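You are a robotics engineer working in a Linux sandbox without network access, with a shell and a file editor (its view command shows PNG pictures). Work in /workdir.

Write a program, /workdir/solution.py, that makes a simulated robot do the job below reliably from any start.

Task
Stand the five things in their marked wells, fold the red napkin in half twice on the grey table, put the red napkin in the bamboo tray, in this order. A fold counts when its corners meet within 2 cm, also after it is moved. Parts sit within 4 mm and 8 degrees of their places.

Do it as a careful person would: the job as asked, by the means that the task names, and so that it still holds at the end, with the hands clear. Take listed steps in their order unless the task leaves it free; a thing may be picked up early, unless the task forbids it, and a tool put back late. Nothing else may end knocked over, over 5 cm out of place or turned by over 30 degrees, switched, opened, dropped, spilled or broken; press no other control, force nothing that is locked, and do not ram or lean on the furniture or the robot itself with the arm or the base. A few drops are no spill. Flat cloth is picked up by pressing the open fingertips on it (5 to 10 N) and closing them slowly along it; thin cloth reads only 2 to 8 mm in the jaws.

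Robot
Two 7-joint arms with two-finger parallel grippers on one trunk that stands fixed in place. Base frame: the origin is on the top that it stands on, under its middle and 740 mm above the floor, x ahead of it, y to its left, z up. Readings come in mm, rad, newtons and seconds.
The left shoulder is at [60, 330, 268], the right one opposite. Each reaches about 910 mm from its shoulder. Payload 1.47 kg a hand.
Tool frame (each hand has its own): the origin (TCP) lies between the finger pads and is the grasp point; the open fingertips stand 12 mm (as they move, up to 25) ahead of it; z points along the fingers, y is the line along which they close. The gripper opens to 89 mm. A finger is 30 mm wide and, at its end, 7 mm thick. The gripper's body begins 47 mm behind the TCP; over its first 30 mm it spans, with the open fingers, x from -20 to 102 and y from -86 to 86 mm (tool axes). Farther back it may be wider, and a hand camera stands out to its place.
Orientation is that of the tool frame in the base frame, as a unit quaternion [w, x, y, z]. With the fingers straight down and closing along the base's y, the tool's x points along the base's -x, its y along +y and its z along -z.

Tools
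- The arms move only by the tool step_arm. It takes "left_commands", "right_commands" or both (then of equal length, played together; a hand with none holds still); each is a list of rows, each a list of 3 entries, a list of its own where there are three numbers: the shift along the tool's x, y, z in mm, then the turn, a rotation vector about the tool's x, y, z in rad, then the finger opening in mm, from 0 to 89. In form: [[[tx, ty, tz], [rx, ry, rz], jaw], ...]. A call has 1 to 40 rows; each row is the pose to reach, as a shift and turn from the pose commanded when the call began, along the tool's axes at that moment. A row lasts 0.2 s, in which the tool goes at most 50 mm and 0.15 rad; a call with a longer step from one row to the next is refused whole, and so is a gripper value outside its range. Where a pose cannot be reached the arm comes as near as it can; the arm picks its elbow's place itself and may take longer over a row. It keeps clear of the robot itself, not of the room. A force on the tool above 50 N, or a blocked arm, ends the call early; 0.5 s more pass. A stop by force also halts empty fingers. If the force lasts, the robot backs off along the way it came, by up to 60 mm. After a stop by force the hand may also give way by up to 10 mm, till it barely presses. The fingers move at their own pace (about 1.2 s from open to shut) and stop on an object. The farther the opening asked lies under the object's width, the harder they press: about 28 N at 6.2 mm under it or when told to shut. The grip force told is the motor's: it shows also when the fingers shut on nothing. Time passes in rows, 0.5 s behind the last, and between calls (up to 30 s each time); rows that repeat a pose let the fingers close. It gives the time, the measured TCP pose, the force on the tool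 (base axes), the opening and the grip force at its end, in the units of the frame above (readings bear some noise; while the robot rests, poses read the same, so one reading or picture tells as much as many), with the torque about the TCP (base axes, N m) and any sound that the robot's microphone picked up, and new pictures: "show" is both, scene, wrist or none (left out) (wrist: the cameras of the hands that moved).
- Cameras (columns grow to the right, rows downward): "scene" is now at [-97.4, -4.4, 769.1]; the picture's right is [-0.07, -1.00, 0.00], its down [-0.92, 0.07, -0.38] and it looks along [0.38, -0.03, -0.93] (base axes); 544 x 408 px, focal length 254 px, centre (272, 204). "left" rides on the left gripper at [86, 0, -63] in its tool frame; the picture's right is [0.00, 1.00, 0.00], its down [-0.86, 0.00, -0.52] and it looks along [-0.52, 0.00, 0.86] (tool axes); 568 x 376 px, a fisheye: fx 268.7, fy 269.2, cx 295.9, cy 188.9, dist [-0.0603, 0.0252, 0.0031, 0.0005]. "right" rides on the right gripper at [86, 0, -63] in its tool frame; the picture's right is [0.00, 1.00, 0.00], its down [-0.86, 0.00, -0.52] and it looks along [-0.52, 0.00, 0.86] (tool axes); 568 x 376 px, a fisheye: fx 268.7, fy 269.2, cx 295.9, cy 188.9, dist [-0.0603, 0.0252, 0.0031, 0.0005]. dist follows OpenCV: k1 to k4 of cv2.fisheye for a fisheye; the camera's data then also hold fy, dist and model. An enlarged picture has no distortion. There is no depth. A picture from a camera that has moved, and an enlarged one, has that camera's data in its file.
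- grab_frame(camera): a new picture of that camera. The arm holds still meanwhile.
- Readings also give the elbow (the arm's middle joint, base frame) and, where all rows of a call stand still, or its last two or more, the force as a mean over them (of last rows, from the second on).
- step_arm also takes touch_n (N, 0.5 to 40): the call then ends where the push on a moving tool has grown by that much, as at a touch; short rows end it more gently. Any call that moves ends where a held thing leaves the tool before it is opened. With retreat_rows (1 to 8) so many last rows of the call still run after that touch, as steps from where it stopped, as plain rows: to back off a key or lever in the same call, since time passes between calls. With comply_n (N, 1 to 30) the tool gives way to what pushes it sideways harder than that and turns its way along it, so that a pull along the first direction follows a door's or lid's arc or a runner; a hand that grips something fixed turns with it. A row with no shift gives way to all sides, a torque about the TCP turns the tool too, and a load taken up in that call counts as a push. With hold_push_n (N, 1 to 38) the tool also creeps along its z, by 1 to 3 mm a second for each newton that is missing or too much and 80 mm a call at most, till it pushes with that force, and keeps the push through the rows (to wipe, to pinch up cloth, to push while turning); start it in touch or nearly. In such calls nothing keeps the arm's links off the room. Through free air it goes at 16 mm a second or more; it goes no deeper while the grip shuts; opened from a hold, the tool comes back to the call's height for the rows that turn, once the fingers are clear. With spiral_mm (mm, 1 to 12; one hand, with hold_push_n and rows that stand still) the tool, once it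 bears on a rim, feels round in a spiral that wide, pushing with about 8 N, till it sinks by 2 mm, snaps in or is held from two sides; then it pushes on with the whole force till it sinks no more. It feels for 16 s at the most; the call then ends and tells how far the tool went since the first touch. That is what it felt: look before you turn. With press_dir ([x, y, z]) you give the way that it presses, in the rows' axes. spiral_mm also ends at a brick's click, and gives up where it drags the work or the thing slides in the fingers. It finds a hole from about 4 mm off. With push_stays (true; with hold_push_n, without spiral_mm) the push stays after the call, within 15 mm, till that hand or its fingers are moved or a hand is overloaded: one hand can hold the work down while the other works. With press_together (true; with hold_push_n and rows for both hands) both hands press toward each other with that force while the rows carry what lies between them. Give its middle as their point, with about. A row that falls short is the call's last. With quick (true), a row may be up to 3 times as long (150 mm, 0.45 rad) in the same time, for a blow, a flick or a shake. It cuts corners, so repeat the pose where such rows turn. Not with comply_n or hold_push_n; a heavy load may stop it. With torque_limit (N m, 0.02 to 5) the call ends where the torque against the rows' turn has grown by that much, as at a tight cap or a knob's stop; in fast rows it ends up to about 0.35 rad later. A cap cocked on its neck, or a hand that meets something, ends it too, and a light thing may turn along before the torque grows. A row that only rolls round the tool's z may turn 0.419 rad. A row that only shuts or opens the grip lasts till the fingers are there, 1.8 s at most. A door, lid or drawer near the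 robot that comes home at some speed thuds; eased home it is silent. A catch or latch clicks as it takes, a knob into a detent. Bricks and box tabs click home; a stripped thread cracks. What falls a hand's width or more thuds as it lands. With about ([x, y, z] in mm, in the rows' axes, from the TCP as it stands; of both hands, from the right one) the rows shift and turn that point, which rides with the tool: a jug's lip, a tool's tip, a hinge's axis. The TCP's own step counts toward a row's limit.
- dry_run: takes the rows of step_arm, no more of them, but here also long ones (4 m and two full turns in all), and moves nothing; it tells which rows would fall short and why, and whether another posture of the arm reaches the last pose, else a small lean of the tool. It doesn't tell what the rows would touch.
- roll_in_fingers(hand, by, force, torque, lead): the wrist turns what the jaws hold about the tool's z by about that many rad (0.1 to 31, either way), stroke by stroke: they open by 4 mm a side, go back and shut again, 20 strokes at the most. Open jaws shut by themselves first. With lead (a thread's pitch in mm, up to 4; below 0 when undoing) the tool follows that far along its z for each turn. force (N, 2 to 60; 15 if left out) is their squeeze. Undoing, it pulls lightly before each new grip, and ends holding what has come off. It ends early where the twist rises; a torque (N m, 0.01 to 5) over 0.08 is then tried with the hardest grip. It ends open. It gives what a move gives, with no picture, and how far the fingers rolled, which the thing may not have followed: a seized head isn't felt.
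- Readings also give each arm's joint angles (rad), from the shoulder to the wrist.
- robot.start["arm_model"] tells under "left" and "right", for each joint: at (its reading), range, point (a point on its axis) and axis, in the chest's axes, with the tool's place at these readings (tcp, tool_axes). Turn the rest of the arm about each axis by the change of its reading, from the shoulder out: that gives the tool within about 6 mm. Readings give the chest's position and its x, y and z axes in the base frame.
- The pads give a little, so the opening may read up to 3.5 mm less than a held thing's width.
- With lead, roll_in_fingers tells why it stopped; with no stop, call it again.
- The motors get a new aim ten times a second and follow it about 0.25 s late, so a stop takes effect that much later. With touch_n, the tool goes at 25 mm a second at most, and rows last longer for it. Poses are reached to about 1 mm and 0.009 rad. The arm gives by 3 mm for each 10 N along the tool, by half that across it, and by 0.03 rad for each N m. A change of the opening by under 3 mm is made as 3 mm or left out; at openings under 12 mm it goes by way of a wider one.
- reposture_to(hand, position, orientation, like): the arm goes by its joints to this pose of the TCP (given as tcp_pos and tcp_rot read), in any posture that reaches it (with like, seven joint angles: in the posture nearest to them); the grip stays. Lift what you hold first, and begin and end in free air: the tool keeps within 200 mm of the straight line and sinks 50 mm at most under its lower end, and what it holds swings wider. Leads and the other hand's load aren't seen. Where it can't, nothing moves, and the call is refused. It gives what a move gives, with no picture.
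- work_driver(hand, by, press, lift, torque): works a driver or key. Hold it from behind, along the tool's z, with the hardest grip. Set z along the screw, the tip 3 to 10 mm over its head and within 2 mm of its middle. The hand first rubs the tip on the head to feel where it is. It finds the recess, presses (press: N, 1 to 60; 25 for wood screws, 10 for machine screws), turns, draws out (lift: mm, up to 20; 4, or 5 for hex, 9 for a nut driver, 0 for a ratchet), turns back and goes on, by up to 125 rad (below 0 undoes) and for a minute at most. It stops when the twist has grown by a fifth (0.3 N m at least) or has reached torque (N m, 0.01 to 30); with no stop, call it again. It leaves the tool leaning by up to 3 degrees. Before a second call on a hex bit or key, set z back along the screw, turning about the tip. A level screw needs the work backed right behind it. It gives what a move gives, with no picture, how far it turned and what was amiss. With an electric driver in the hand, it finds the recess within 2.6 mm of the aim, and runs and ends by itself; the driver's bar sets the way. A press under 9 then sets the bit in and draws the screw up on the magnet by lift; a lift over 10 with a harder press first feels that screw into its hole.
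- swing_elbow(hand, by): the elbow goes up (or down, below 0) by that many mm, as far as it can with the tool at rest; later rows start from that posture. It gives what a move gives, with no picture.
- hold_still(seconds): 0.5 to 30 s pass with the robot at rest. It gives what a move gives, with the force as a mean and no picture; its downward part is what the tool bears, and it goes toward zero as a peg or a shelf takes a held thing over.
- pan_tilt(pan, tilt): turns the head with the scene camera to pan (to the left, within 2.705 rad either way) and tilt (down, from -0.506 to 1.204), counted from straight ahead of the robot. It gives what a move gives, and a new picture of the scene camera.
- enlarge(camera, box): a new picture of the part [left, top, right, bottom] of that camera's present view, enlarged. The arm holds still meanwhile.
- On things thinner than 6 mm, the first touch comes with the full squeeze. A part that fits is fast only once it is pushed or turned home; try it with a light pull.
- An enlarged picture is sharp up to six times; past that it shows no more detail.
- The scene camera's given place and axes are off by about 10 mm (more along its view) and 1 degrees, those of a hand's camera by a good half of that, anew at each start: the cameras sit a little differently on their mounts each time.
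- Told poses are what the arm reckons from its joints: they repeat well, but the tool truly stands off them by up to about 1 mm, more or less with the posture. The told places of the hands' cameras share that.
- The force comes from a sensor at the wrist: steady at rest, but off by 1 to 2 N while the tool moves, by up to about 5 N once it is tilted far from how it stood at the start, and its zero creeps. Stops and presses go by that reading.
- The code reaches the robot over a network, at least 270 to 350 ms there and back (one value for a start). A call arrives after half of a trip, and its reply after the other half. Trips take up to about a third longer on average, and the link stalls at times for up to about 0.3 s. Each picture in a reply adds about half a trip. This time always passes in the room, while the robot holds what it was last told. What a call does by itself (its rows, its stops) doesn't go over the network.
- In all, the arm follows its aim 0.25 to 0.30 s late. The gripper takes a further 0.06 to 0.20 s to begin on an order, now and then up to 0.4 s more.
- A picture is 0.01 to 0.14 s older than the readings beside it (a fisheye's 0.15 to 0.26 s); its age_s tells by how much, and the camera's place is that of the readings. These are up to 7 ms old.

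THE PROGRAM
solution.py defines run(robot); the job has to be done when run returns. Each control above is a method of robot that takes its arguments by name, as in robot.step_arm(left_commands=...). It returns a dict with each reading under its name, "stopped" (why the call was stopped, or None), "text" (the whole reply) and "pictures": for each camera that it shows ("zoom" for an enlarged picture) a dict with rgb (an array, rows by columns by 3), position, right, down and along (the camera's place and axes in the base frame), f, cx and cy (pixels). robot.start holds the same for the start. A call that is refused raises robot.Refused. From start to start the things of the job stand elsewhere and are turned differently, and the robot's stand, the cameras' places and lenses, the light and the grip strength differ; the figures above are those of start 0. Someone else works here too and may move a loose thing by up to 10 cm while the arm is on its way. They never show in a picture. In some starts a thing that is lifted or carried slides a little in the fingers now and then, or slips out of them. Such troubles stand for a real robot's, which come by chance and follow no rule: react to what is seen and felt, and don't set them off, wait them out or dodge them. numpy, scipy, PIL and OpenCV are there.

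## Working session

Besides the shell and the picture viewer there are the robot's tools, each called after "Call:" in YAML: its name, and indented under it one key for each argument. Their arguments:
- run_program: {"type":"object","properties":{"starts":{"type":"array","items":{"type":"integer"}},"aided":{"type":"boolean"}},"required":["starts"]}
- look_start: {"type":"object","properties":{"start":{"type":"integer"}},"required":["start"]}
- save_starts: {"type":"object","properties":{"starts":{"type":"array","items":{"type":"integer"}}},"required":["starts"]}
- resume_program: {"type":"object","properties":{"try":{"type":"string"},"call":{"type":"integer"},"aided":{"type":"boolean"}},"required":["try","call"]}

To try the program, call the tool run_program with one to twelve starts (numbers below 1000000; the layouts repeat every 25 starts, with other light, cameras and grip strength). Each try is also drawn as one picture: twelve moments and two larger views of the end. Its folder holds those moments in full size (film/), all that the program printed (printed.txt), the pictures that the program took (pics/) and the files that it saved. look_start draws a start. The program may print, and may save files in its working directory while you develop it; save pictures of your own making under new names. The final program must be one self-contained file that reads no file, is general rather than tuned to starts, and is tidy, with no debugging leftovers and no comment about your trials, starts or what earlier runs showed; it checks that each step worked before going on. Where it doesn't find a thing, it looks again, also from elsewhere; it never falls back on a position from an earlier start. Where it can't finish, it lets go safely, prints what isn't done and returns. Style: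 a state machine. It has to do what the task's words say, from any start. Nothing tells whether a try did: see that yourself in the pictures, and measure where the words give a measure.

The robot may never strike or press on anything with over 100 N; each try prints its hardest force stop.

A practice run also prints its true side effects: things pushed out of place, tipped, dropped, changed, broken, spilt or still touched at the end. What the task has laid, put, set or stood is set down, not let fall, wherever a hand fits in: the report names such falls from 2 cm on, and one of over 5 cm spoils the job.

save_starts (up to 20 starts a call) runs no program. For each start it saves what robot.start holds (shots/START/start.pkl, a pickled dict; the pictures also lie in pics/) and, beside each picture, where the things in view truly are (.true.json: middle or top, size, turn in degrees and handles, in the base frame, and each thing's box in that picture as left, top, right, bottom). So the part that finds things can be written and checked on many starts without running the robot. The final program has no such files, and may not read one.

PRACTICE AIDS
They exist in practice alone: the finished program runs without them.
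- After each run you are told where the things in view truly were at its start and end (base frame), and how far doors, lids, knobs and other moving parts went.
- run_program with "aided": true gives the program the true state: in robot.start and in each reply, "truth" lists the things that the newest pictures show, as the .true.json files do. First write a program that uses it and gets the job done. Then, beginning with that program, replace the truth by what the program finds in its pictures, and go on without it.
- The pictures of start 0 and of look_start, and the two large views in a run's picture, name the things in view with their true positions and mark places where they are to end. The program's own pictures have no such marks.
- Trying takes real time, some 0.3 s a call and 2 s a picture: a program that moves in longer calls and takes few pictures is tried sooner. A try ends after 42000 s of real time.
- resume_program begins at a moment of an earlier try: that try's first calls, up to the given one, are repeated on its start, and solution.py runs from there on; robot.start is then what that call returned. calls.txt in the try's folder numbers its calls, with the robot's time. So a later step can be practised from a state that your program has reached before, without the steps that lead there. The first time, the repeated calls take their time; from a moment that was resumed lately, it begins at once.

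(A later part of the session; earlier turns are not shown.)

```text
truly, parts that move: red mailer left inner wall turns from 90 (shut) to 0 (open) degrees: 0 at the start, 0 to 0 on the way, 0 at the end; red mailer left wall top turns from 90 (shut) to 0 (open) degrees: 0 at the start, 0 to 0 on the way, 0 at the end; red mailer left outer wall turns from 90 (shut) to 0 (open) degrees: -0 at the start, -0 to -0 on the way, -0 at the end; red mailer left front ear turns from 90 (shut) to 0 (open) degrees: -0 at the start, -0 to -0 on the way, -0 at the end; red mailer front wall turns from 90 (shut) to 0 (open) degrees: 0 at the start, 0 to 0 on the way, 0 at the end; red mailer left lid wing turns from 90 (shut) to 0 (open) degrees: 0 at the start, 0 to 0 on the way, 0 at the end; red mailer left back ear turns from 90 (shut) to 0 (open) degrees: 0 at the start, 0 to 0 on the way, 0 at the end

start 42: the program ran to its end; ended at 1054 s after 490 calls; force stops 0; side effects: none; picture: runs/060_start42/film.png
truly, at the start (base frame, mm): salt shaker middle [430.0, -211.0, 32.0], turned 27.0 degrees; pepper shaker middle [216.0, -187.0, 32.0], turned 47.0 degrees; oil cruet middle [359.0, -304.0, 38.0], turned 61.0 degrees; toothpick case middle [475.0, -420.0, 36.0], turned -155.0 degrees; water cup middle [394.0, -393.0, 36.0], turned 111.0 degrees; red napkin middle [312.0, -84.0, 18.0], its own corners [[287.0, -110.0, 1.0], [208.0, -35.0, 29.0], [278.0, 32.0, 1.0], [426.0, -142.0, 1.0]], 32% lying open; grey table top [153.0, -15.0, 0.0], turned -90.0 degrees; taste tray top [340.0, 270.0, 5.0], turned 90.0 degrees; hand grip middle [286.0, -560.0, 6.0], turned 90.0 degrees; bamboo tray middle [300.0, 270.0, 10.0], turned 90.0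 degrees; cap nut middle [195.0, -555.0, 9.0], turned -90.0 degrees; seed catcher middle [285.0, -655.0, 10.0], turned 90.0 degrees
truly, at the end (base frame, mm): salt shaker middle [185.0, 170.0, 37.0], turned 41.0 degrees; pepper shaker middle [185.0, 215.0, 37.0], turned 40.0 degrees; oil cruet middle [185.0, 263.0, 43.0], turned 87.0 degrees; toothpick case middle [185.0, 308.0, 41.0], turned -113.0 degrees; water cup middle [185.0, 359.0, 41.0], turned 148.0 degrees; red napkin middle [332.0, -17.0, 8.0], its own corners [[329.0, -191.0, 1.0], [340.0, 27.0, 2.0], [337.0, 69.0, 1.0], [358.0, -177.0, 12.0]], 37% lying open; grey table top [153.0, -15.0, 0.0], turned -90.0 degrees; taste tray top [338.0, 270.0, 5.0], turned 90.0 degrees; red mailer left wall top middle [344.0, 657.0, 2.0], turned to 0.0 degrees (shut 90.0, open 0.0); red mailer left inner wall middle [344.0, 624.0, 2.0], turned to 0.0 degrees (shut 90.0, open 0.0); red mailer left outer wall middle [344.0, 691.0, 2.0], turned to -0.0 degrees (shut 90.0, open 0.0); red mailer left front ear middle [426.0, 702.0, 2.0], turned to -0.0 degrees (shut 90.0, open 0.0); sea salt tin middle [300.0, 525.0, 9.0], turned 176.0 degrees; red mailer left back ear middle [263.0, 702.0, 2.0], turned to 0.0 degrees (shut 90.0, open 0.0); red mailer middle [344.0, 810.0, 2.0], turned 90.0 degrees; red mailer front wall middle [427.0, 810.0, 2.0], turned to 0.0 degrees (shut 90.0, open 0.0)
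truly, parts that move: red mailer left wall top turns from 90 (shut) to 0 (open) degrees: 0 at the start, 0 to 0 on the way, 0 at the end; red mailer left inner wall turns from 90 (shut) to 0 (open) degrees: 0 at the start, 0 to 0 on the way, 0 at the end; red mailer left outer wall turns from 90 (shut) to 0 (open) degrees: -0 at the start, -0 to -0 on the way, -0 at the end; red mailer left front ear turns from 90 (shut) to 0 (open) degrees: -0 at the start, -0 to -0 on the way, -0 at the end; red mailer left back ear turns from 90 (shut) to 0 (open) degrees: 0 at the start, 0 to 0 on the way, 0 at the end; red mailer front wall turns from 90 (shut) to 0 (open) degrees: 0 at the start, 0 to 0 on the way, 0 at the end

start 43: the program ran to its end; ended at 957 s after 450 calls; force stops 0; side effects: none; picture: runs/060_start43/film.png
truly, at the start (base frame, mm): salt shaker middle [440.0, -320.0, 32.0], turned -139.0 degrees; pepper shaker middle [457.0, -425.0, 32.0], turned 130.0 degrees; oil cruet middle [347.0, -340.0, 38.0], turned -45.0 degrees; toothpick case middle [406.0, -231.0, 36.0], turned -31.0 degrees; water cup middle [211.0, -404.0, 36.0], turned -60.0 degrees; red napkin middle [330.0, -41.0, 18.0], its own corners [[300.0, -71.0, 1.0], [216.0, -1.0, 23.0], [323.0, 92.0, 1.0], [412.0, -85.0, 1.0]], 33% lying open; grey table top [153.0, -15.0, 0.0], turned -90.0 degrees; taste tray top [341.0, 270.0, 5.0], turned 90.0 degrees; hand grip middle [285.0, -560.0, 6.0], turned 90.0 degrees; seed catcher middle [285.0, -655.0, 10.0], turned 90.0 degrees; cap nut middle [195.0, -555.0, 9.0], turned -90.0 degrees; juice cup middle [285.0, -745.0, 20.0], turned 90.0 degrees; crossbar middle [205.0, -685.0, 9.0], turned 90.0 degrees
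truly, at the end (base frame, mm): salt shaker middle [186.0, 172.0, 37.0], turned -112.0 degrees; pepper shaker middle [186.0, 218.0, 37.0], turned -120.0 degrees; oil cruet middle [187.0, 266.0, 43.0], turned -11.0 degrees; toothpick case middle [187.0, 311.0, 41.0], turned -12.0 degrees; water cup middle [188.0, 361.0, 41.0], turned -12.0 degrees; red napkin middle [341.0, -113.0, 5.0], its own corners [[399.0, 66.0, 1.0], [209.0, 38.0, 1.0], [203.0, -278.0, 19.0], [410.0, -194.0, 3.0]], 70% lying open; grey table top [153.0, -15.0, 0.0], turned -90.0 degrees; taste tray top [340.0, 271.0, 5.0], turned 90.0 degrees; red mailer left inner wall middle [345.0, 624.0, 2.0], turned to 0.0 degrees (shut 90.0, open 0.0); red mailer left wall top middle [345.0, 657.0, 2.0], turned to 0.0 degrees (shut 90.0, open 0.0); red mailer left outer wall middle [345.0, 691.0, 2.0], turned to -0.0 degrees (shut 90.0, open 0.0); red mailer left front ear middle [426.0, 702.0, 2.0], turned to -0.0 degrees (shut 90.0, open 0.0); sea salt tin middle [301.0, 525.0, 9.0], turned 176.0 degrees; red mailer left back ear middle [263.0, 702.0, 2.0], turned to 0.0 degrees (shut 90.0, open 0.0); red mailer middle [345.0, 810.0, 2.0], turned 90.0 degrees; red mailer front wall middle [427.0, 810.0, 2.0], turned to 0.0 degrees (shut 90.0, open 0.0)
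truly, parts that move: red mailer left wall top turns from 90 (shut) to 0 (open) degrees: 0 at the start, 0 to 0 on the way, 0 at the end; red mailer left inner wall turns from 90 (shut) to 0 (open) degrees: 0 at the start, 0 to 0 on the way, 0 at the end; red mailer left outer wall turns from 90 (shut) to 0 (open) degrees: -0 at the start, -0 to -0 on the way, -0 at the end; red mailer left front ear turns from 90 (shut) to 0 (open) degrees: -0 at the start, -0 to -0 on the way, -0 at the end; red mailer front wall turns from 90 (shut) to 0 (open) degrees: 0 at the start, 0 to 0 on the way, 0 at the end; red mailer left lid wing turns from 90 (shut) to 0 (open) degrees: 0 at the start, 0 to 0 on the way, 0 at the end; red mailer left back ear turns from 90 (shut) to 0 (open) degrees: 0 at the start, 0 to 0 on the way, 0 at the end

start 44: the program ran to its end; ended at 803 s after 357 calls; force stops 0; side effects: none; picture: runs/060_start44/film.png
truly, at the start (base frame, mm): salt shaker middle [344.0, -375.0, 32.0], turned -40.0 degrees; pepper shaker middle [434.0, -275.0, 32.0], turned -85.0 degrees; oil cruet middle [188.0, -210.0, 38.0], turned -135.0 degrees; toothpick case middle [404.0, -338.0, 36.0], turned 104.0 degrees; water cup middle [234.0, -396.0, 36.0], turned -122.0 degrees; red napkin middle [267.0, -50.0, 20.0], its own corners [[243.0, -77.0, 1.0], [164.0, -22.0, 23.0], [229.0, 43.0, 1.0], [378.0, -119.0, 1.0]], 31% lying open; grey table top [153.0, -15.0, 0.0], turned -90.0 degrees; taste tray top [341.0, 270.0, 5.0], turned 90.0 degrees; hand grip middle [285.0, -560.0, 6.0], turned 90.0 degrees; seed catcher middle [285.0, -655.0, 10.0], turned 90.0 degrees; cap nut middle [195.0, -555.0, 9.0], turned -90.0 degrees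; juice cup middle [285.0, -745.0, 20.0], turned 90.0 degrees; crossbar middle [205.0, -685.0, 9.0], turned 90.0 degrees; star nut middle [148.0, -675.0, 9.0], turned -90.0 degrees; press spindle middle [85.0, -650.0, 49.0], turned 90.0 degrees
truly, at the end (base frame, mm): salt shaker middle [188.0, 170.0, 37.0], turned 0.0 degrees; pepper shaker middle [189.0, 215.0, 37.0], turned -63.0 degrees; oil cruet middle [188.0, 263.0, 43.0], turned -147.0 degrees; toothpick case middle [188.0, 308.0, 41.0], turned 113.0 degrees; water cup middle [188.0, 359.0, 41.0], turned -69.0 degrees; red napkin middle [287.0, -93.0, 4.0], its own corners [[168.0, 106.0, 3.0], [488.0, 7.0, 1.0], [384.0, -175.0, 1.0], [185.0, -174.0, 2.0]], 78% lying open; grey table top [153.0, -15.0, 0.0], turned -90.0 degrees; taste tray top [341.0, 270.0, 5.0], turned 90.0 degrees; red mailer left inner wall middle [345.0, 624.0, 2.0], turned to 0.0 degrees (shut 90.0, open 0.0); red mailer left wall top middle [345.0, 657.0, 2.0], turned to 0.0 degrees (shut 90.0, open 0.0); red mailer left outer wall middle [345.0, 691.0, 2.0], turned to -0.0 degrees (shut 90.0, open 0.0); red mailer left front ear middle [426.0, 702.0, 2.0], turned to -0.0 degrees (shut 90.0, open 0.0); sea salt tin middle [301.0, 525.0, 9.0], turned 176.0 degrees; red mailer left back ear middle [263.0, 702.0, 2.0], turned to 0.0 degrees (shut 90.0, open 0.0); red mailer middle [345.0, 810.0, 2.0], turned 90.0 degrees; red mailer front wall middle [427.0, 810.0, 2.0], turned to 0.0 degrees (shut 90.0, open 0.0)
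truly, parts that move: red mailer left inner wall turns from 90 (shut) to 0 (open) degrees: 0 at the start, 0 to 0 on the way, 0 at the end; red mailer left wall top turns from 90 (shut) to 0 (open) degrees: 0 at the start, 0 to 0 on the way, 0 at the end; red mailer left outer wall turns from 90 (shut) to 0 (open) degrees: -0 at the start, -0 to -0 on the way, -0 at the end; red mailer left front ear turns from 90 (shut) to 0 (open) degrees: -0 at the start, -0 to -0 on the way, -0 at the end; red mailer left back ear turns from 90 (shut) to 0 (open) degrees: 0 at the start, 0 to 0 on the way, 0 at the end; red mailer front wall turns from 90 (shut) to 0 (open) degrees: 0 at the start, 0 to 0 on the way, 0 at the end

start 45: the program ran to its end; ended at 1232 s after 549 calls; force stops 0; side effects: none; picture: runs/060_start45/film.png
truly, at the start (base frame, mm): salt shaker middle [306.0, -185.0, 32.0], turned 112.0 degrees; pepper shaker middle [398.0, -426.0, 32.0], turned -72.0 degrees; oil cruet middle [379.0, -371.0, 38.0], turned 89.0 degrees; toothpick case middle [196.0, -367.0, 36.0], turned 56.0 degrees; water cup middle [298.0, -290.0, 36.0], turned 143.0 degrees; red napkin middle [281.0, -30.0, 17.0], its own corners [[264.0, -87.0, 1.0], [178.0, -21.0, 21.0], [260.0, 77.0, 1.0], [402.0, -99.0, 3.0]], 30% lying open; grey table top [153.0, -15.0, 0.0], turned -90.0 degrees; taste tray top [340.0, 270.0, 5.0], turned 90.0 degrees; spacer tube middle [85.0, -705.0, 53.0], turned 90.0 degrees; press spindle middle [85.0, -650.0, 49.0], turned 90.0 degrees; spacer tube middle [85.0, -755.0, 53.0], turned 90.0 degrees; crossbar middle [205.0, -685.0, 9.0], turned 90.0 degrees; juice cup middle [285.0, -745.0, 20.0], turned 90.0 degrees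; seed catcher middle [285.0, -655.0, 10.0], turned 90.0 degrees; star nut middle [148.0, -675.0, 9.0], turned -90.0 degrees; star nut middle [148.0, -750.0, 9.0], turned -90.0 degrees
truly, at the end (base frame, mm): salt shaker middle [188.0, 170.0, 37.0], turned 111.0 degrees; pepper shaker middle [188.0, 216.0, 37.0], turned -25.0 degrees; oil cruet middle [188.0, 264.0, 43.0], turned 95.0 degrees; toothpick case middle [188.0, 309.0, 41.0], turned 104.0 degrees; water cup middle [188.0, 361.0, 41.0], turned 164.0 degrees; red napkin middle [293.0, -5.0, 16.0], its own corners [[266.0, -72.0, 4.0], [240.0, -79.0, 1.0], [351.0, -69.0, 1.0], [388.0, -85.0, 1.0]], 22% lying open; grey table top [153.0, -15.0, 0.0], turned -90.0 degrees; taste tray top [341.0, 270.0, 5.0], turned 90.0 degrees; red mailer left inner wall middle [344.0, 624.0, 2.0], turned to 0.0 degrees (shut 90.0, open 0.0); red mailer left wall top middle [344.0, 657.0, 2.0], turned to 0.0 degrees (shut 90.0, open 0.0); red mailer left outer wall middle [344.0, 691.0, 2.0], turned to -0.0 degrees (shut 90.0, open 0.0); red mailer left front ear middle [426.0, 702.0, 2.0], turned to -0.0 degrees (shut 90.0, open 0.0); sea salt tin middle [300.0, 525.0, 9.0], turned 176.0 degrees; red mailer left back ear middle [263.0, 702.0, 2.0], turned to 0.0 degrees (shut 90.0, open 0.0); red mailer middle [344.0, 810.0, 2.0], turned 90.0 degrees; red mailer front wall middle [427.0, 810.0, 2.0], turned to 0.0 degrees (shut 90.0, open 0.0)
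truly, parts that move: red mailer left wall top turns from 90 (shut) to 0 (open) degrees: 0 at the start, 0 to 0 on the way, 0 at the end; red mailer left inner wall turns from 90 (shut) to 0 (open) degrees: 0 at the start, 0 to 0 on the way, 0 at the end; red mailer left outer wall turns from 90 (shut) to 0 (open) degrees: -0 at the start, -0 to -0 on the way, -0 at the end; red mailer left front ear turns from 90 (shut) to 0 (open) degrees: -0 at the start, -0 to -0 on the way, -0 at the end; red mailer front wall turns from 90 (shut) to 0 (open) degrees: 0 at the start, 0 to 0 on the way, 0 at the end; red mailer left lid wing turns from 90 (shut) to 0 (open) degrees: 0 at the start, 0 to 0 on the way, 0 at the end; red mailer left back ear turns from 90 (shut) to 0 (open) degrees: 0 at the start, 0 to 0 on the way, 0 at the end; red mailer back wall turns from 90 (shut) to 0 (open) degrees: -0 at the start, -0 to -0 on the way, -0 at the end

start 46: the program ran to its end; ended at 150 s after 81 calls; force stops 0; side effects: taste water is still touched; picture: runs/060_start46/film.png
truly, at the start (base frame, mm): salt shaker middle [322.0, -293.0, 32.0], turned 150.0 degrees; pepper shaker middle [229.0, -239.0, 32.0], turned 137.0 degrees; oil cruet middle [405.0, -195.0, 38.0], turned -89.0 degrees; toothpick case middle [341.0, -353.0, 36.0], turned -69.0 degrees; water cup middle [246.0, -393.0, 36.0], turned -153.0 degrees; red napkin middle [229.0, -37.0, 17.0], its own corners [[213.0, -80.0, 1.0], [125.0, -11.0, 14.0], [199.0, 67.0, 1.0], [368.0, -92.0, 5.0]], 31% lying open; grey table top [153.0, -15.0, 0.0], turned -90.0 degrees; taste tray top [341.0, 270.0, 5.0], turned 90.0 degrees; hand grip middle [285.0, -560.0, 6.0], turned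 90.0 degrees; cap nut middle [195.0, -555.0, 9.0], turned -90.0 degrees; bamboo tray middle [301.0, 270.0, 10.0], turned 90.0 degrees; seed catcher middle [285.0, -655.0, 10.0], turned 90.0 degrees
truly, at the end (base frame, mm): salt shaker middle [322.0, -293.0, 32.0], turned 150.0 degrees; pepper shaker middle [229.0, -239.0, 32.0], turned 137.0 degrees; oil cruet middle [405.0, -195.0, 38.0], turned -89.0 degrees; toothpick case middle [187.0, 309.0, 41.0], turned -49.0 degrees; water cup middle [187.0, 357.0, 66.0], turned -103.0 degrees; red napkin middle [229.0, -37.0, 17.0], its own corners [[213.0, -80.0, 1.0], [125.0, -11.0, 14.0], [199.0, 67.0, 1.0], [368.0, -92.0, 5.0]], 31% lying open; grey table top [153.0, -15.0, 0.0], turned -90.0 degrees; taste tray top [340.0, 270.0, 5.0], turned 90.0 degrees; bamboo tray middle [300.0, 270.0, 10.0], turned 90.0 degrees; sea salt tin middle [301.0, 525.0, 9.0], turned 176.0 degrees; red mailer left inner wall middle [345.0, 624.0, 2.0], turned to 0.0 degrees (shut 90.0, open 0.0); red mailer left wall top middle [345.0, 657.0, 2.0], turned to 0.0 degrees (shut 90.0, open 0.0); red mailer left outer wall middle [345.0, 691.0, 2.0], turned to -0.0 degrees (shut 90.0, open 0.0); red mailer left front ear middle [426.0, 702.0, 2.0], turned to -0.0 degrees (shut 90.0, open 0.0); red mailer left back ear middle [263.0, 702.0, 2.0], turned to 0.0 degrees (shut 90.0, open 0.0); red mailer middle [345.0, 810.0, 2.0], turned 90.0 degrees
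truly, parts that move: red mailer left inner wall turns from 90 (shut) to 0 (open) degrees: 0 at the start, 0 to 0 on the way, 0 at the end; red mailer left front ear turns from 90 (shut) to 0 (open) degrees: -0 at the start, -0 to -0 on the way, -0 at the end; red mailer left lid wing turns from 90 (shut) to 0 (open) degrees: 0 at the start, 0 to 0 on the way, 0 at the end; red mailer lid turns from 90 (shut) to 0 (open) degrees: -0 at the start, -0 to -0 on the way, -0 at the end; red mailer tuck flap turns from 90 (shut) to 0 (open) degrees: -0 at the start, -0 to -0 on the way, -0 at the end; red mailer left wall top turns from 90 (shut) to 0 (open) degrees: 0 at the start, 0 to 0 on the way, 0 at the end; red mailer left outer wall turns from 90 (shut) to 0 (open) degrees: -0 at the start, -0 to -0 on the way, -0 at the end; red mailer left back ear turns from 90 (shut) to 0 (open) degrees: 0 at the start, 0 to 0 on the way, 0 at the end
```

```bash
cd /workdir && for s in 35 46; do echo "=== $s"; grep -v "^   top\|STATE pick\|STATE carry" runs/060_start$s/log.txt | cut -c1-220 | tail -45; done
```

```text
=== 35
STATE locate_tray 0.0 call 0
STATE measure_wells 10.8 call 4
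STATE survey_things 28.9 call 13
STATE place 63.2 call 30
   feel True [([194.6, 297.7, 73.9], 6.9, [-0.3, -0.4, 0.4])]
STATE check_seat 75.0 call 37
STATE survey_things 77.5 call 40
Trouble: stopped in row 6 (right hand): the held thing left the tool; the commanded pose is now the measured one
STATE recover 109.6 call 57
STATE locate_tray 113.1 call 59
STATE measure_wells 117.6 call 62
STATE survey_things 136.0 call 71
Trouble: stopped in row 4 (right hand): the held thing left the tool; the commanded pose is now the measured one
STATE recover 205.0 call 108
STATE locate_tray 207.8 call 110
STATE measure_wells 212.7 call 113
STATE survey_things 231.0 call 122
STATE place 283.2 call 147
   feel True [([195.4, 252.6, 59.7], 4.7, [0.4, -0.5, 0.2])]
STATE check_seat 295.4 call 154
STATE survey_things 297.9 call 157
STATE survey_things 314.2 call 166
STATE place 384.9 call 203
   feel True [([196.1, 202.4, 62.8], 3.8, [0.2, -0.6, 0.2])]
STATE check_seat 397.1 call 210
STATE survey_things 399.6 call 213
STATE survey_things 415.7 call 222
STATE place 487.7 call 262
   feel True [([196.1, 157.0, 62.9], 3.9, [0.3, -0.6, -0.1])]
STATE check_seat 499.7 call 269
STATE survey_things 502.2 call 272
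STATE survey_things 518.3 call 281
Trouble: there is no way to grip a thing
STATE recover 573.1 call 313
STATE locate_tray 576.1 call 315
STATE measure_wells 580.0 call 318
STATE survey_things 598.2 call 327
STATE stand_up 628.3 call 345
Trouble: the fallen water cup is not where it was seen
STATE recover 641.4 call 351
Not done: the water cup is not in its well; the napkin is not folded twice; the napkin is not in the tray.
=== 46
STATE locate_tray 0.0 call 0
STATE measure_wells 10.1 call 4
STATE survey_things 27.8 call 13
STATE place 62.6 call 30
   feel True [([195.5, 296.4, 70.6], 3.6, [0.1, 0.4, 0.4])]
STATE check_seat 74.4 call 37
STATE survey_things 76.8 call 40
STATE place 111.4 call 57
   feel True [([191.3, 350.4, 93.2], 18.2, [0.1, 0.5, 0.1])]
   feel True [([193.6, 349.7, 88.7], 13.7, [0.3, 0.7, 0.4])]
   feel True [([193.0, 351.3, 89.0], 14.0, [0.3, 0.3, 0.4])]
   feel True [([189.9, 352.1, 93.2], 18.2, [0.3, 0.3, 0.0])]
   feel True [([189.4, 349.6, 93.0], 18.0, [0.1, 0.3, 0.3])]
   feel True [([190.5, 348.4, 93.2], 18.2, [0.1, 0.4, 0.3])]
   feel True [([192.5, 347.8, 92.5], 17.5, [0.2, 0.4, 0.2])]
Trouble: the water cup does not go into its well
STATE recover 149.3 call 81
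Trouble: an elbow would meet the wall
STATE recover 149.3 call 81
Trouble: an elbow would meet the wall
STATE recover 149.3 call 81
Trouble: an elbow would meet the wall
STATE recover 149.3 call 81
Trouble: an elbow would meet the wall
STATE recover 149.3 call 81
Trouble: an elbow would meet the wall
STATE recover 149.3 call 81
Trouble: an elbow would meet the wall
Not done: the water cup is not in its well; the oil cruet is not in its well; the pepper shaker is not in its well; the salt shaker is not in its well; the napkin is not folded twice; the napkin is not in the tray.
```

```bash
cd /workdir && for s in 36 37 38 39 40 41; do echo "=== $s"; sed -n '/feel_table_edge/,$p' runs/060_start$s/log.txt | grep -v "STATE survey_n\|   square\|   feel\|SNAP\|edges\|STATE spread" | cut -c1-200; done
```

```text
=== 36
STATE feel_table_edge 270.9 call 154
   TRUE [[250, -168, 1], [146, -79, 30], [213, 8, 1], [392, -174, 4]] 0.33 top 55.0 max 265.0
   pinch y {'left': ([247.0, -10.0], -1.6, 'corner', 2, 38), 'right': ([371.0, -125.0], 6.4, 'corner', 3, 54)}
   pinched [2.4, 2.4]
   TRUE [[500, -277, 1], [168, -282, 2], [162, 49, 1], [495, 47, 4]] 0.97 top 8.0 max 470.0
STATE fold_once 375.9 call 200
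   pinch half {'left': ([329.0, 28.0], -1.6, 'corner', 3, 167), 'right': ([334.0, -267.0], -1.6, 'corner', 0, 166)}
   pinched [2.0, 2.0]
   TRUE [[474, 19, 2], [471, 17, 1], [135, 19, 1], [141, 22, 5]] 0.5 top 17.0 max 339.0
STATE slide_out 442.8 call 221
   TRUE [[519, 35, -10], [517, 33, -9], [184, 39, 1], [190, 41, 5]] 0.5 top 14.0 max 335.0
STATE slide_out 481.7 call 235
   TRUE [[522, 35, -15], [520, 33, -14], [189, 41, 1], [196, 44, 5]] 0.51 top 14.0 max 333.0
STATE fold_again 520.1 call 249
   scooped [10.3, 2.0]
   TRUE [[520, 37, -31], [512, 37, -32], [203, 51, 1], [209, 52, 5]] 0.47 top 14.0 max 319.0
   TRUE [[520, 37, -31], [512, 37, -32], [203, 51, 1], [209, 52, 5]] 0.47 top 14.0 max 319.0
   pinch y {'left': ([237.0, 35.0], -1.6, 'corner', 3, 32), 'right': ([440.0, 29.0], 4.6, 'corner', 1, 73)}
   pinched [2.4, 2.4]
   TRUE [[384, 12, 1], [519, -269, -27], [206, -249, 1], [211, 47, 3]] 0.82 top 21.0 max 442.0
   pinch y {'left': ([223.0, 10.0], -0.1, 'corner', 3, 39), 'right': ([220.0, -191.0], 0.0, 'corner', 2, 60)}
   pinched [2.4, 2.4]
   TRUE [[215, 19, 1], [494, -78, 4], [515, -270, -27], [211, -310, 3]] 0.76 top 27.0 max 417.0
   pinch edge {'left': ([228.0, -18.0], 0.0, 'corner', 0, 39), 'right': ([224.0, -279.0], 3.2, 'corner', 3, 34)}
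   pinched [2.4, 2.4]
   TRUE [[162, 57, 1], [492, 49, 1], [489, -288, 1], [156, -275, 3]] 0.98 top 6.0 max 475.0
STATE fold_once 778.5 call 363
   pinch half {'left': ([328.0, 32.0], -1.6, 'corner', 1, 165), 'right': ([324.0, -268.0], -1.6, 'corner', 2, 167)}
   pinched [2.0, 2.0]
   TRUE [[137, 18, 1], [139, 21, 3], [477, 20, 2], [468, 19, 1]] 0.51 top 16.0 max 340.0
STATE slide_out 846.8 call 385
   TRUE [[185, 35, 1], [188, 37, 3], [522, 34, -11], [514, 34, -10]] 0.5 top 15.0 max 337.0
STATE fold_again 886.0 call 399
   scooped [2.4, 13.2]
   TRUE [[194, 35, 1], [197, 38, 2], [514, 28, -22], [512, 37, -14]] 0.49 top 15.0 max 321.0
STATE fold_again 933.9 call 422
   scooped [3.3, 3.5]
   TRUE [[193, 37, 1], [203, 45, 2], [191, 37, 21], [231, 20, 21]] 0.26 top 24.0 max 46.0
STATE slide_out 989.4 call 449
   TRUE [[365, 36, 1], [375, 45, 2], [363, 36, 21], [403, 20, 21]] 0.26 top 24.0 max 46.0
STATE stow 1035.0 call 464
   scooped [7.3, 13.2]
   TRUE [[364, 24, 1], [376, 33, 2], [368, 28, 21], [410, 12, 21]] 0.25 top 24.0 max 52.0
   TRUE [[364, 24, 1], [376, 33, 2], [368, 28, 21], [410, 12, 21]] 0.25 top 24.0 max 52.0
   pinch y {'right': ([378.0, -3.0], 3.1, 'corner', 0, 31)}
   pinched [3.5]
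   TRUE [[392, -255, 1], [344, -213, 1], [322, 51, 2], [321, 20, 18]] 0.47 top 27.0 max 314.0
   pinch edge {'left': ([198.0, -10.0], 0.1, 'corner', 3, 126), 'right': ([245.0, -272.0], 3.4, 'corner', 1, 115)}
   pinched [3.5, 2.0]
   TRUE [[314, -295, 2], [311, -287, 1], [328, 48, 1], [304, 16, 24]] 0.5 top 24.0 max 343.0
   pinch edge {'left': ([177.0, 16.0], -0.0, 'corner', 3, 127), 'right': ([167.0, -252.0], -0.1, 'corner', 1, 148)}
   pinched [2.4, 2.4]
   TRUE [[318, -271, 2], [317, -268, 1], [323, 64, 1], [304, 41, 24]] 0.5 top 24.0 max 335.0
Not done: the napkin is not folded twice; the napkin is not in the tray.
=== 37
STATE feel_table_edge 277.5 call 148
   TRUE [[273, -86, 1], [205, -13, 8], [288, 46, 1], [377, -157, 1]] 0.3 top 48.0 max 224.0
   pinch y {'left': ([311.0, 18.0], -1.9, 'corner', 2, 36), 'right': ([398.0, -103.0], 6.1, 'corner', 3, 58)}
   pinched [2.3, 1.7]
   TRUE [[439, -208, 1], [209, -221, 1], [257, 93, 1], [491, 47, 1]] 0.77 top 27.0 max 389.0
   pinch edge {'left': ([242.0, 68.0], -0.0, 'corner', 2, 29), 'right': ([222.0, -189.0], 0.0, 'corner', 1, 35)}
   pinched [2.3, 2.0]
   TRUE [[480, -220, 1], [145, -208, 1], [172, 94, 2], [461, 110, 1]] 0.94 top 19.0 max 448.0
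   pinch edge {'left': ([183.0, -206.0], 1.4, 'corner', 1, 38), 'right': ([447.0, -209.0], 1.6, 'corner', 0, 34)}
   pinched [2.3, 2.3]
   TRUE [[165, -229, 1], [168, 99, 1], [488, 103, 1], [495, -220, 1]] 0.97 top 8.0 max 463.0
   pinch edge {'left': ([175.0, 60.0], -0.1, 'corner', 1, 40), 'right': ([178.0, -199.0], 0.0, 'corner', 0, 33)}
   pinched [2.3, 2.3]
   TRUE [[159, -232, 1], [164, 99, 1], [492, 95, 1], [489, -233, 1]] 0.98 top 7.0 max 467.0
STATE fold_once 589.8 call 270
   pinch half {'left': ([326.0, 76.0], -1.6, 'corner', 1, 164), 'right': ([324.0, -222.0], -1.6, 'corner', 3, 165)}
   pinched [2.0, 2.0]
   TRUE [[473, 65, 1], [137, 65, 1], [137, 68, 3], [466, 68, 1]] 0.52 top 15.0 max 336.0
STATE slide_out 653.6 call 288
   TRUE [[522, 66, -8], [187, 68, 1], [187, 70, 3], [516, 67, -4]] 0.5 top 12.0 max 335.0
STATE fold_again 694.6 call 302
   scooped [2.0, 2.3]
   TRUE [[185, 69, 5], [186, 70, 1], [184, 70, 2], [185, 69, 4]] 0.26 top 14.0 max 4.0
STATE slide_out 756.2 call 329
   TRUE [[365, 79, 6], [365, 79, 1], [363, 79, 2], [364, 79, 5]] 0.26 top 10.0 max 5.0
STATE stow 802.8 call 343
   scooped [5.0, 4.3]
STATE check_tray 848.2 call 365
   TRUE [[257, 332, 11], [258, 333, 6], [257, 334, 7], [256, 333, 10]] 0.26 top 18.0 max 5.0
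The job is done.
=== 38
STATE feel_table_edge 278.5 call 148
   TRUE [[226, -95, 1], [147, -51, 20], [232, 50, 1], [335, -126, 1]] 0.31 top 52.0 max 204.0
   pinch y {'left': ([261.0, 29.0], -1.7, 'corner', 2, 36), 'right': ([359.0, -105.0], 5.7, 'corner', 3, 32)}
   pinched [2.4, 2.1]
   TRUE [[518, -163, 1], [199, -225, 1], [224, 95, 1], [401, 90, 1]] 0.78 top 30.0 max 391.0
   pinch edge {'left': ([213.0, 68.0], 0.0, 'corner', 2, 30), 'right': ([208.0, -189.0], 0.1, 'corner', 1, 37)}
   pinched [2.1, 2.4]
   TRUE [[489, -214, 1], [158, -218, 1], [158, 106, 4], [460, 108, 10]] 0.95 top 16.0 max 460.0
   pinch edge {'left': ([170.0, 74.0], 0.1, 'corner', 2, 34), 'right': ([172.0, -185.0], 0.0, 'corner', 1, 36)}
   pinched [2.4, 2.1]
   TRUE [[482, -232, 1], [155, -228, 1], [152, 95, 7], [475, 90, 10]] 0.97 top 10.0 max 465.0
   pinch edge {'left': ([166.0, 63.0], 0.1, 'corner', 2, 35), 'right': ([170.0, -197.0], -0.0, 'corner', 1, 35)}
   pinched [2.1, 2.1]
   TRUE [[501, -232, 2], [166, -234, 1], [164, 99, 2], [485, 90, 10]] 0.99 top 10.0 max 472.0
   pinch edge {'left': ([176.0, 67.0], 0.0, 'corner', 2, 34), 'right': ([178.0, -201.0], 0.1, 'corner', 1, 35)}
   pinched [2.4, 2.1]
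   TRUE [[501, -234, 1], [168, -234, 2], [169, 101, 3], [488, 90, 10]] 0.98 top 10.0 max 472.0
   pinch edge {'left': ([178.0, 68.0], 0.0, 'corner', 2, 34), 'right': ([181.0, -202.0], 0.0, 'corner', 1, 35)}
   pinched [2.4, 2.4]
   TRUE [[496, -177, 1], [173, -232, 1], [170, 101, 3], [491, 83, 10]] 0.91 top 19.0 max 448.0
   pinch edge {'left': ([464.0, 85.0], 4.2, 'corner', 3, 27), 'right': ([199.0, 87.0], -1.6, 'corner', 2, 32)}
   pinched [2.1, 2.1]
   TRUE [[466, 59, 1], [491, -207, 3], [161, -231, 3], [171, 65, 11]] 0.87 top 31.0 max 421.0
Not done: the napkin is not folded twice; the napkin is not in the tray.
=== 39
STATE feel_table_edge 345.6 call 187
   TRUE [[218, -178, 1], [135, -112, 23], [194, -49, 1], [373, -194, 1]] 0.32 top 61.0 max 253.0
   pinch y {'left': ([278.0, -60.0], -1.7, 'corner', 2, 85), 'right': ([374.0, -168.0], 6.5, 'corner', 3, 26)}
   pinched [2.0, 2.0]
   TRUE [[501, -222, 1], [262, -249, 8], [246, 8, 3], [483, 36, 9]] 0.66 top 38.0 max 361.0
   pinch y {'left': ([241.0, 23.0], -1.6, 'corner', 2, 16), 'right': ([453.0, 28.0], 4.5, 'corner', 3, 31)}
   pinched [2.4, 2.4]
   TRUE [[467, -262, 1], [245, -231, 4], [267, 18, 1], [471, 43, 9]] 0.66 top 35.0 max 355.0
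   pinch y {'left': ([441.0, -42.0], -3.5, 'corner', 3, 90), 'right': ([438.0, -251.0], 3.8, 'corner', 0, 31)}
   pinched [2.7, 2.0]
   TRUE [[449, 18, 1], [440, -263, 1], [175, -262, 1], [172, -1, 1]] 0.77 top 30.0 max 392.0
   pinch y {'left': ([440.0, -48.0], -3.2, 'corner', 0, 67), 'right': ([427.0, -232.0], 6.2, 'corner', 1, 34)}
   pinched [2.4, 2.4]
   TRUE [[232, 28, 1], [466, 52, 1], [472, -280, 1], [193, -239, 1]] 0.85 top 22.0 max 399.0
   pinch y {'left': ([454.0, 14.0], -3.0, 'corner', 1, 40), 'right': ([463.0, -249.0], 6.1, 'corner', 2, 32)}
   pinched [2.4, 2.0]
   TRUE [[143, -218, 1], [140, 42, 1], [474, 44, 1], [433, -249, 1]] 0.92 top 20.0 max 422.0
   pinch edge {'left': ([440.0, 25.0], -1.5, 'corner', 2, 39), 'right': ([175.0, 28.0], -1.5, 'corner', 1, 38)}
   pinched [2.4, 2.4]
   TRUE [[492, -287, 6], [158, -280, 1], [158, 49, 1], [478, 36, 12]] 0.97 top 12.0 max 474.0
   pinch edge {'left': ([170.0, 13.0], 3.1, 'corner', 2, 38), 'right': ([172.0, -249.0], 3.1, 'corner', 1, 33)}
   pinched [2.4, 2.4]
   TRUE [[491, -290, 6], [159, -278, 2], [165, 53, 1], [483, 34, 12]] 0.98 top 12.0 max 473.0
Not done: the napkin is not folded twice; the napkin is not in the tray.
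=== 40
STATE feel_table_edge 273.4 call 154
   TRUE [[247, -151, 1], [180, -69, 16], [289, 33, 1], [349, -169, 1]] 0.31 top 59.0 max 211.0
   pinch y {'left': ([312.0, 2.0], -2.0, 'corner', 2, 39), 'right': ([386.0, -126.0], 6.0, 'corner', 3, 56)}
   pinched [2.1, 2.5]
   TRUE [[513, -255, 0], [186, -264, 1], [252, 50, 1], [389, 13, 3]] 0.77 top 32.0 max 401.0
   pinch edge {'left': ([235.0, 15.0], -0.1, 'corner', 2, 38), 'right': ([201.0, -234.0], -0.1, 'corner', 1, 34)}
   pinched [3.2, 2.1]
   TRUE [[495, -250, 1], [158, -278, 1], [190, 41, 1], [452, 76, 1]] 0.94 top 17.0 max 460.0
   pinch edge {'left': ([173.0, 12.0], 0.2, 'corner', 2, 33), 'right': ([170.0, -251.0], 0.1, 'corner', 1, 30)}
   pinched [2.9, 2.1]
   TRUE [[503, -231, 1], [170, -275, 1], [188, 38, 1], [443, 90, 1]] 0.93 top 18.0 max 456.0
   pinch edge {'left': ([172.0, 7.0], 3.3, 'corner', 2, 35), 'right': ([179.0, -248.0], 0.2, 'corner', 1, 29)}
   pinched [3.6, 2.1]
   TRUE [[502, -234, 1], [168, -274, 3], [193, 44, 1], [447, 90, 1]] 0.94 top 15.0 max 459.0
   pinch y {'left': ([438.0, 56.0], -2.9, 'corner', 3, 35), 'right': ([484.0, -207.0], 6.5, 'corner', 0, 33)}
   pinched [51.1, 2.5]
Trouble: a hand fell short of its goal
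STATE recover 598.1 call 287
STATE lay_down 598.1 call 287
STATE locate_tray 617.3 call 294
STATE feel_table_edge 624.8 call 298
   TRUE [[323, -49, 11], [235, -195, 39], [362, -118, 1], [249, -152, 41]] 0.27 top 55.0 max 173.0
   pinch y {'left': ([298.0, -1.0], -2.1, 'corner', 0, 54), 'right': ([365.0, -131.0], 6.8, 'corner', 2, 13)}
   pinched [4.0, 2.1]
   TRUE [[262, -15, 25], [365, -163, 2], [524, -127, 11], [455, -49, 29]] 0.42 top 32.0 max 285.0
   pinch y {'left': ([231.0, 3.0], 3.8, 'corner', 0, 36), 'right': ([298.0, -154.0], 0.1, 'corner', 1, 68)}
   pinched [2.9, 2.5]
   TRUE [[246, -307, 28], [469, -240, 8], [532, -113, -32], [229, -60, 18]] 0.64 top 37.0 max 351.0
Not done: the napkin is not folded twice; the napkin is not in the tray.
=== 41
STATE feel_table_edge 437.7 call 244
   TRUE [[302, -73, 1], [213, -13, 23], [289, 76, 1], [450, -89, 4]] 0.3 top 58.0 max 250.0
   pinch y {'left': ([349.0, 74.0], -2.3, 'corner', 2, 60), 'right': ([431.0, -56.0], 6.4, 'corner', 3, 38)}
   pinched [1.5, 2.4]
   TRUE [[433, -157, 1], [256, -208, 2], [211, 81, 1], [478, 88, 3]] 0.64 top 34.0 max 370.0
   pinch edge {'left': ([204.0, 52.0], 3.4, 'corner', 2, 30), 'right': ([272.0, -208.0], 3.6, 'corner', 1, 16)}
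   pinched [2.4, 2.7]
   TRUE [[370, -235, 1], [265, -195, 1], [181, 106, 1], [468, 11, 2]] 0.72 top 26.0 max 390.0
   pinch y {'left': ([169.0, 74.0], 3.0, 'corner', 2, 35), 'right': ([179.0, -148.0], 0.1, 'corner', 1, 98)}
   pinched [2.4, 2.7]
   TRUE [[466, -56, 13], [431, -177, 7], [188, -232, 1], [299, 41, 4]] 0.63 top 33.0 max 329.0
   pinch y {'left': ([296.0, 2.0], 2.8, 'corner', 3, 40), 'right': ([220.0, -191.0], -0.2, 'corner', 2, 52)}
   pinched [2.4, 1.5]
   TRUE [[193, 64, 1], [501, 73, 1], [467, -230, 1], [195, -263, 2]] 0.93 top 22.0 max 454.0
   pinch edge {'left': ([201.0, 29.0], 3.2, 'corner', 0, 36), 'right': ([210.0, -240.0], 3.1, 'corner', 3, 28)}
   pinched [2.4, 2.4]
   TRUE [[174, 106, 1], [502, 86, 1], [479, -246, 1], [159, -208, 2]] 0.98 top 18.0 max 466.0
   pinch edge {'left': ([467.0, 72.0], -1.6, 'corner', 1, 38), 'right': ([201.0, 85.0], -1.7, 'corner', 0, 34)}
   pinched [2.4, 2.4]
   TRUE [[157, -231, 1], [161, 99, 1], [487, 92, 1], [486, -236, 1]] 0.98 top 8.0 max 467.0
STATE fold_once 852.8 call 416
   pinch half {'left': ([323.0, 78.0], -1.6, 'corner', 1, 163), 'right': ([324.0, -224.0], -1.6, 'corner', 3, 163)}
   pinched [2.0, 2.0]
   TRUE [[472, 64, 1], [138, 65, 1], [140, 66, 2], [471, 65, 1]] 0.51 top 13.0 max 334.0
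STATE slide_out 924.9 call 443
   TRUE [[521, 64, -9], [189, 68, 1], [191, 69, 2], [523, 65, 1]] 0.5 top 7.0 max 334.0
STATE fold_again 965.8 call 457
   scooped [2.7, 2.4]
   TRUE [[189, 68, 5], [186, 69, 1], [188, 70, 1], [183, 67, 3]] 0.26 top 15.0 max 6.0
STATE slide_out 1023.9 call 484
   TRUE [[369, 78, 4], [365, 79, 1], [367, 80, 1], [363, 78, 3]] 0.26 top 8.0 max 6.0
STATE stow 1071.8 call 499
   scooped [10.9, 3.2]
   TRUE [[370, 78, 5], [364, 77, 1], [366, 78, 1], [362, 76, 3]] 0.26 top 8.0 max 8.0
STATE stow 1124.7 call 525
   scooped [4.1, 2.7]
   TRUE [[373, 80, 5], [368, 80, 1], [370, 80, 1], [366, 78, 3]] 0.24 top 8.0 max 8.0
   TRUE [[373, 80, 5], [368, 80, 1], [370, 80, 1], [366, 78, 3]] 0.24 top 8.0 max 8.0
   pinch y {'right': ([399.0, -73.0], 4.7, 'corner', 3, 155)}
   pinched [2.0]
   TRUE [[308, 45, 1], [359, -114, 1], [330, -160, 1], [353, -52, 27]] 0.35 top 34.0 max 206.0
Not done: the napkin is not folded twice; the napkin is not in the tray.
```

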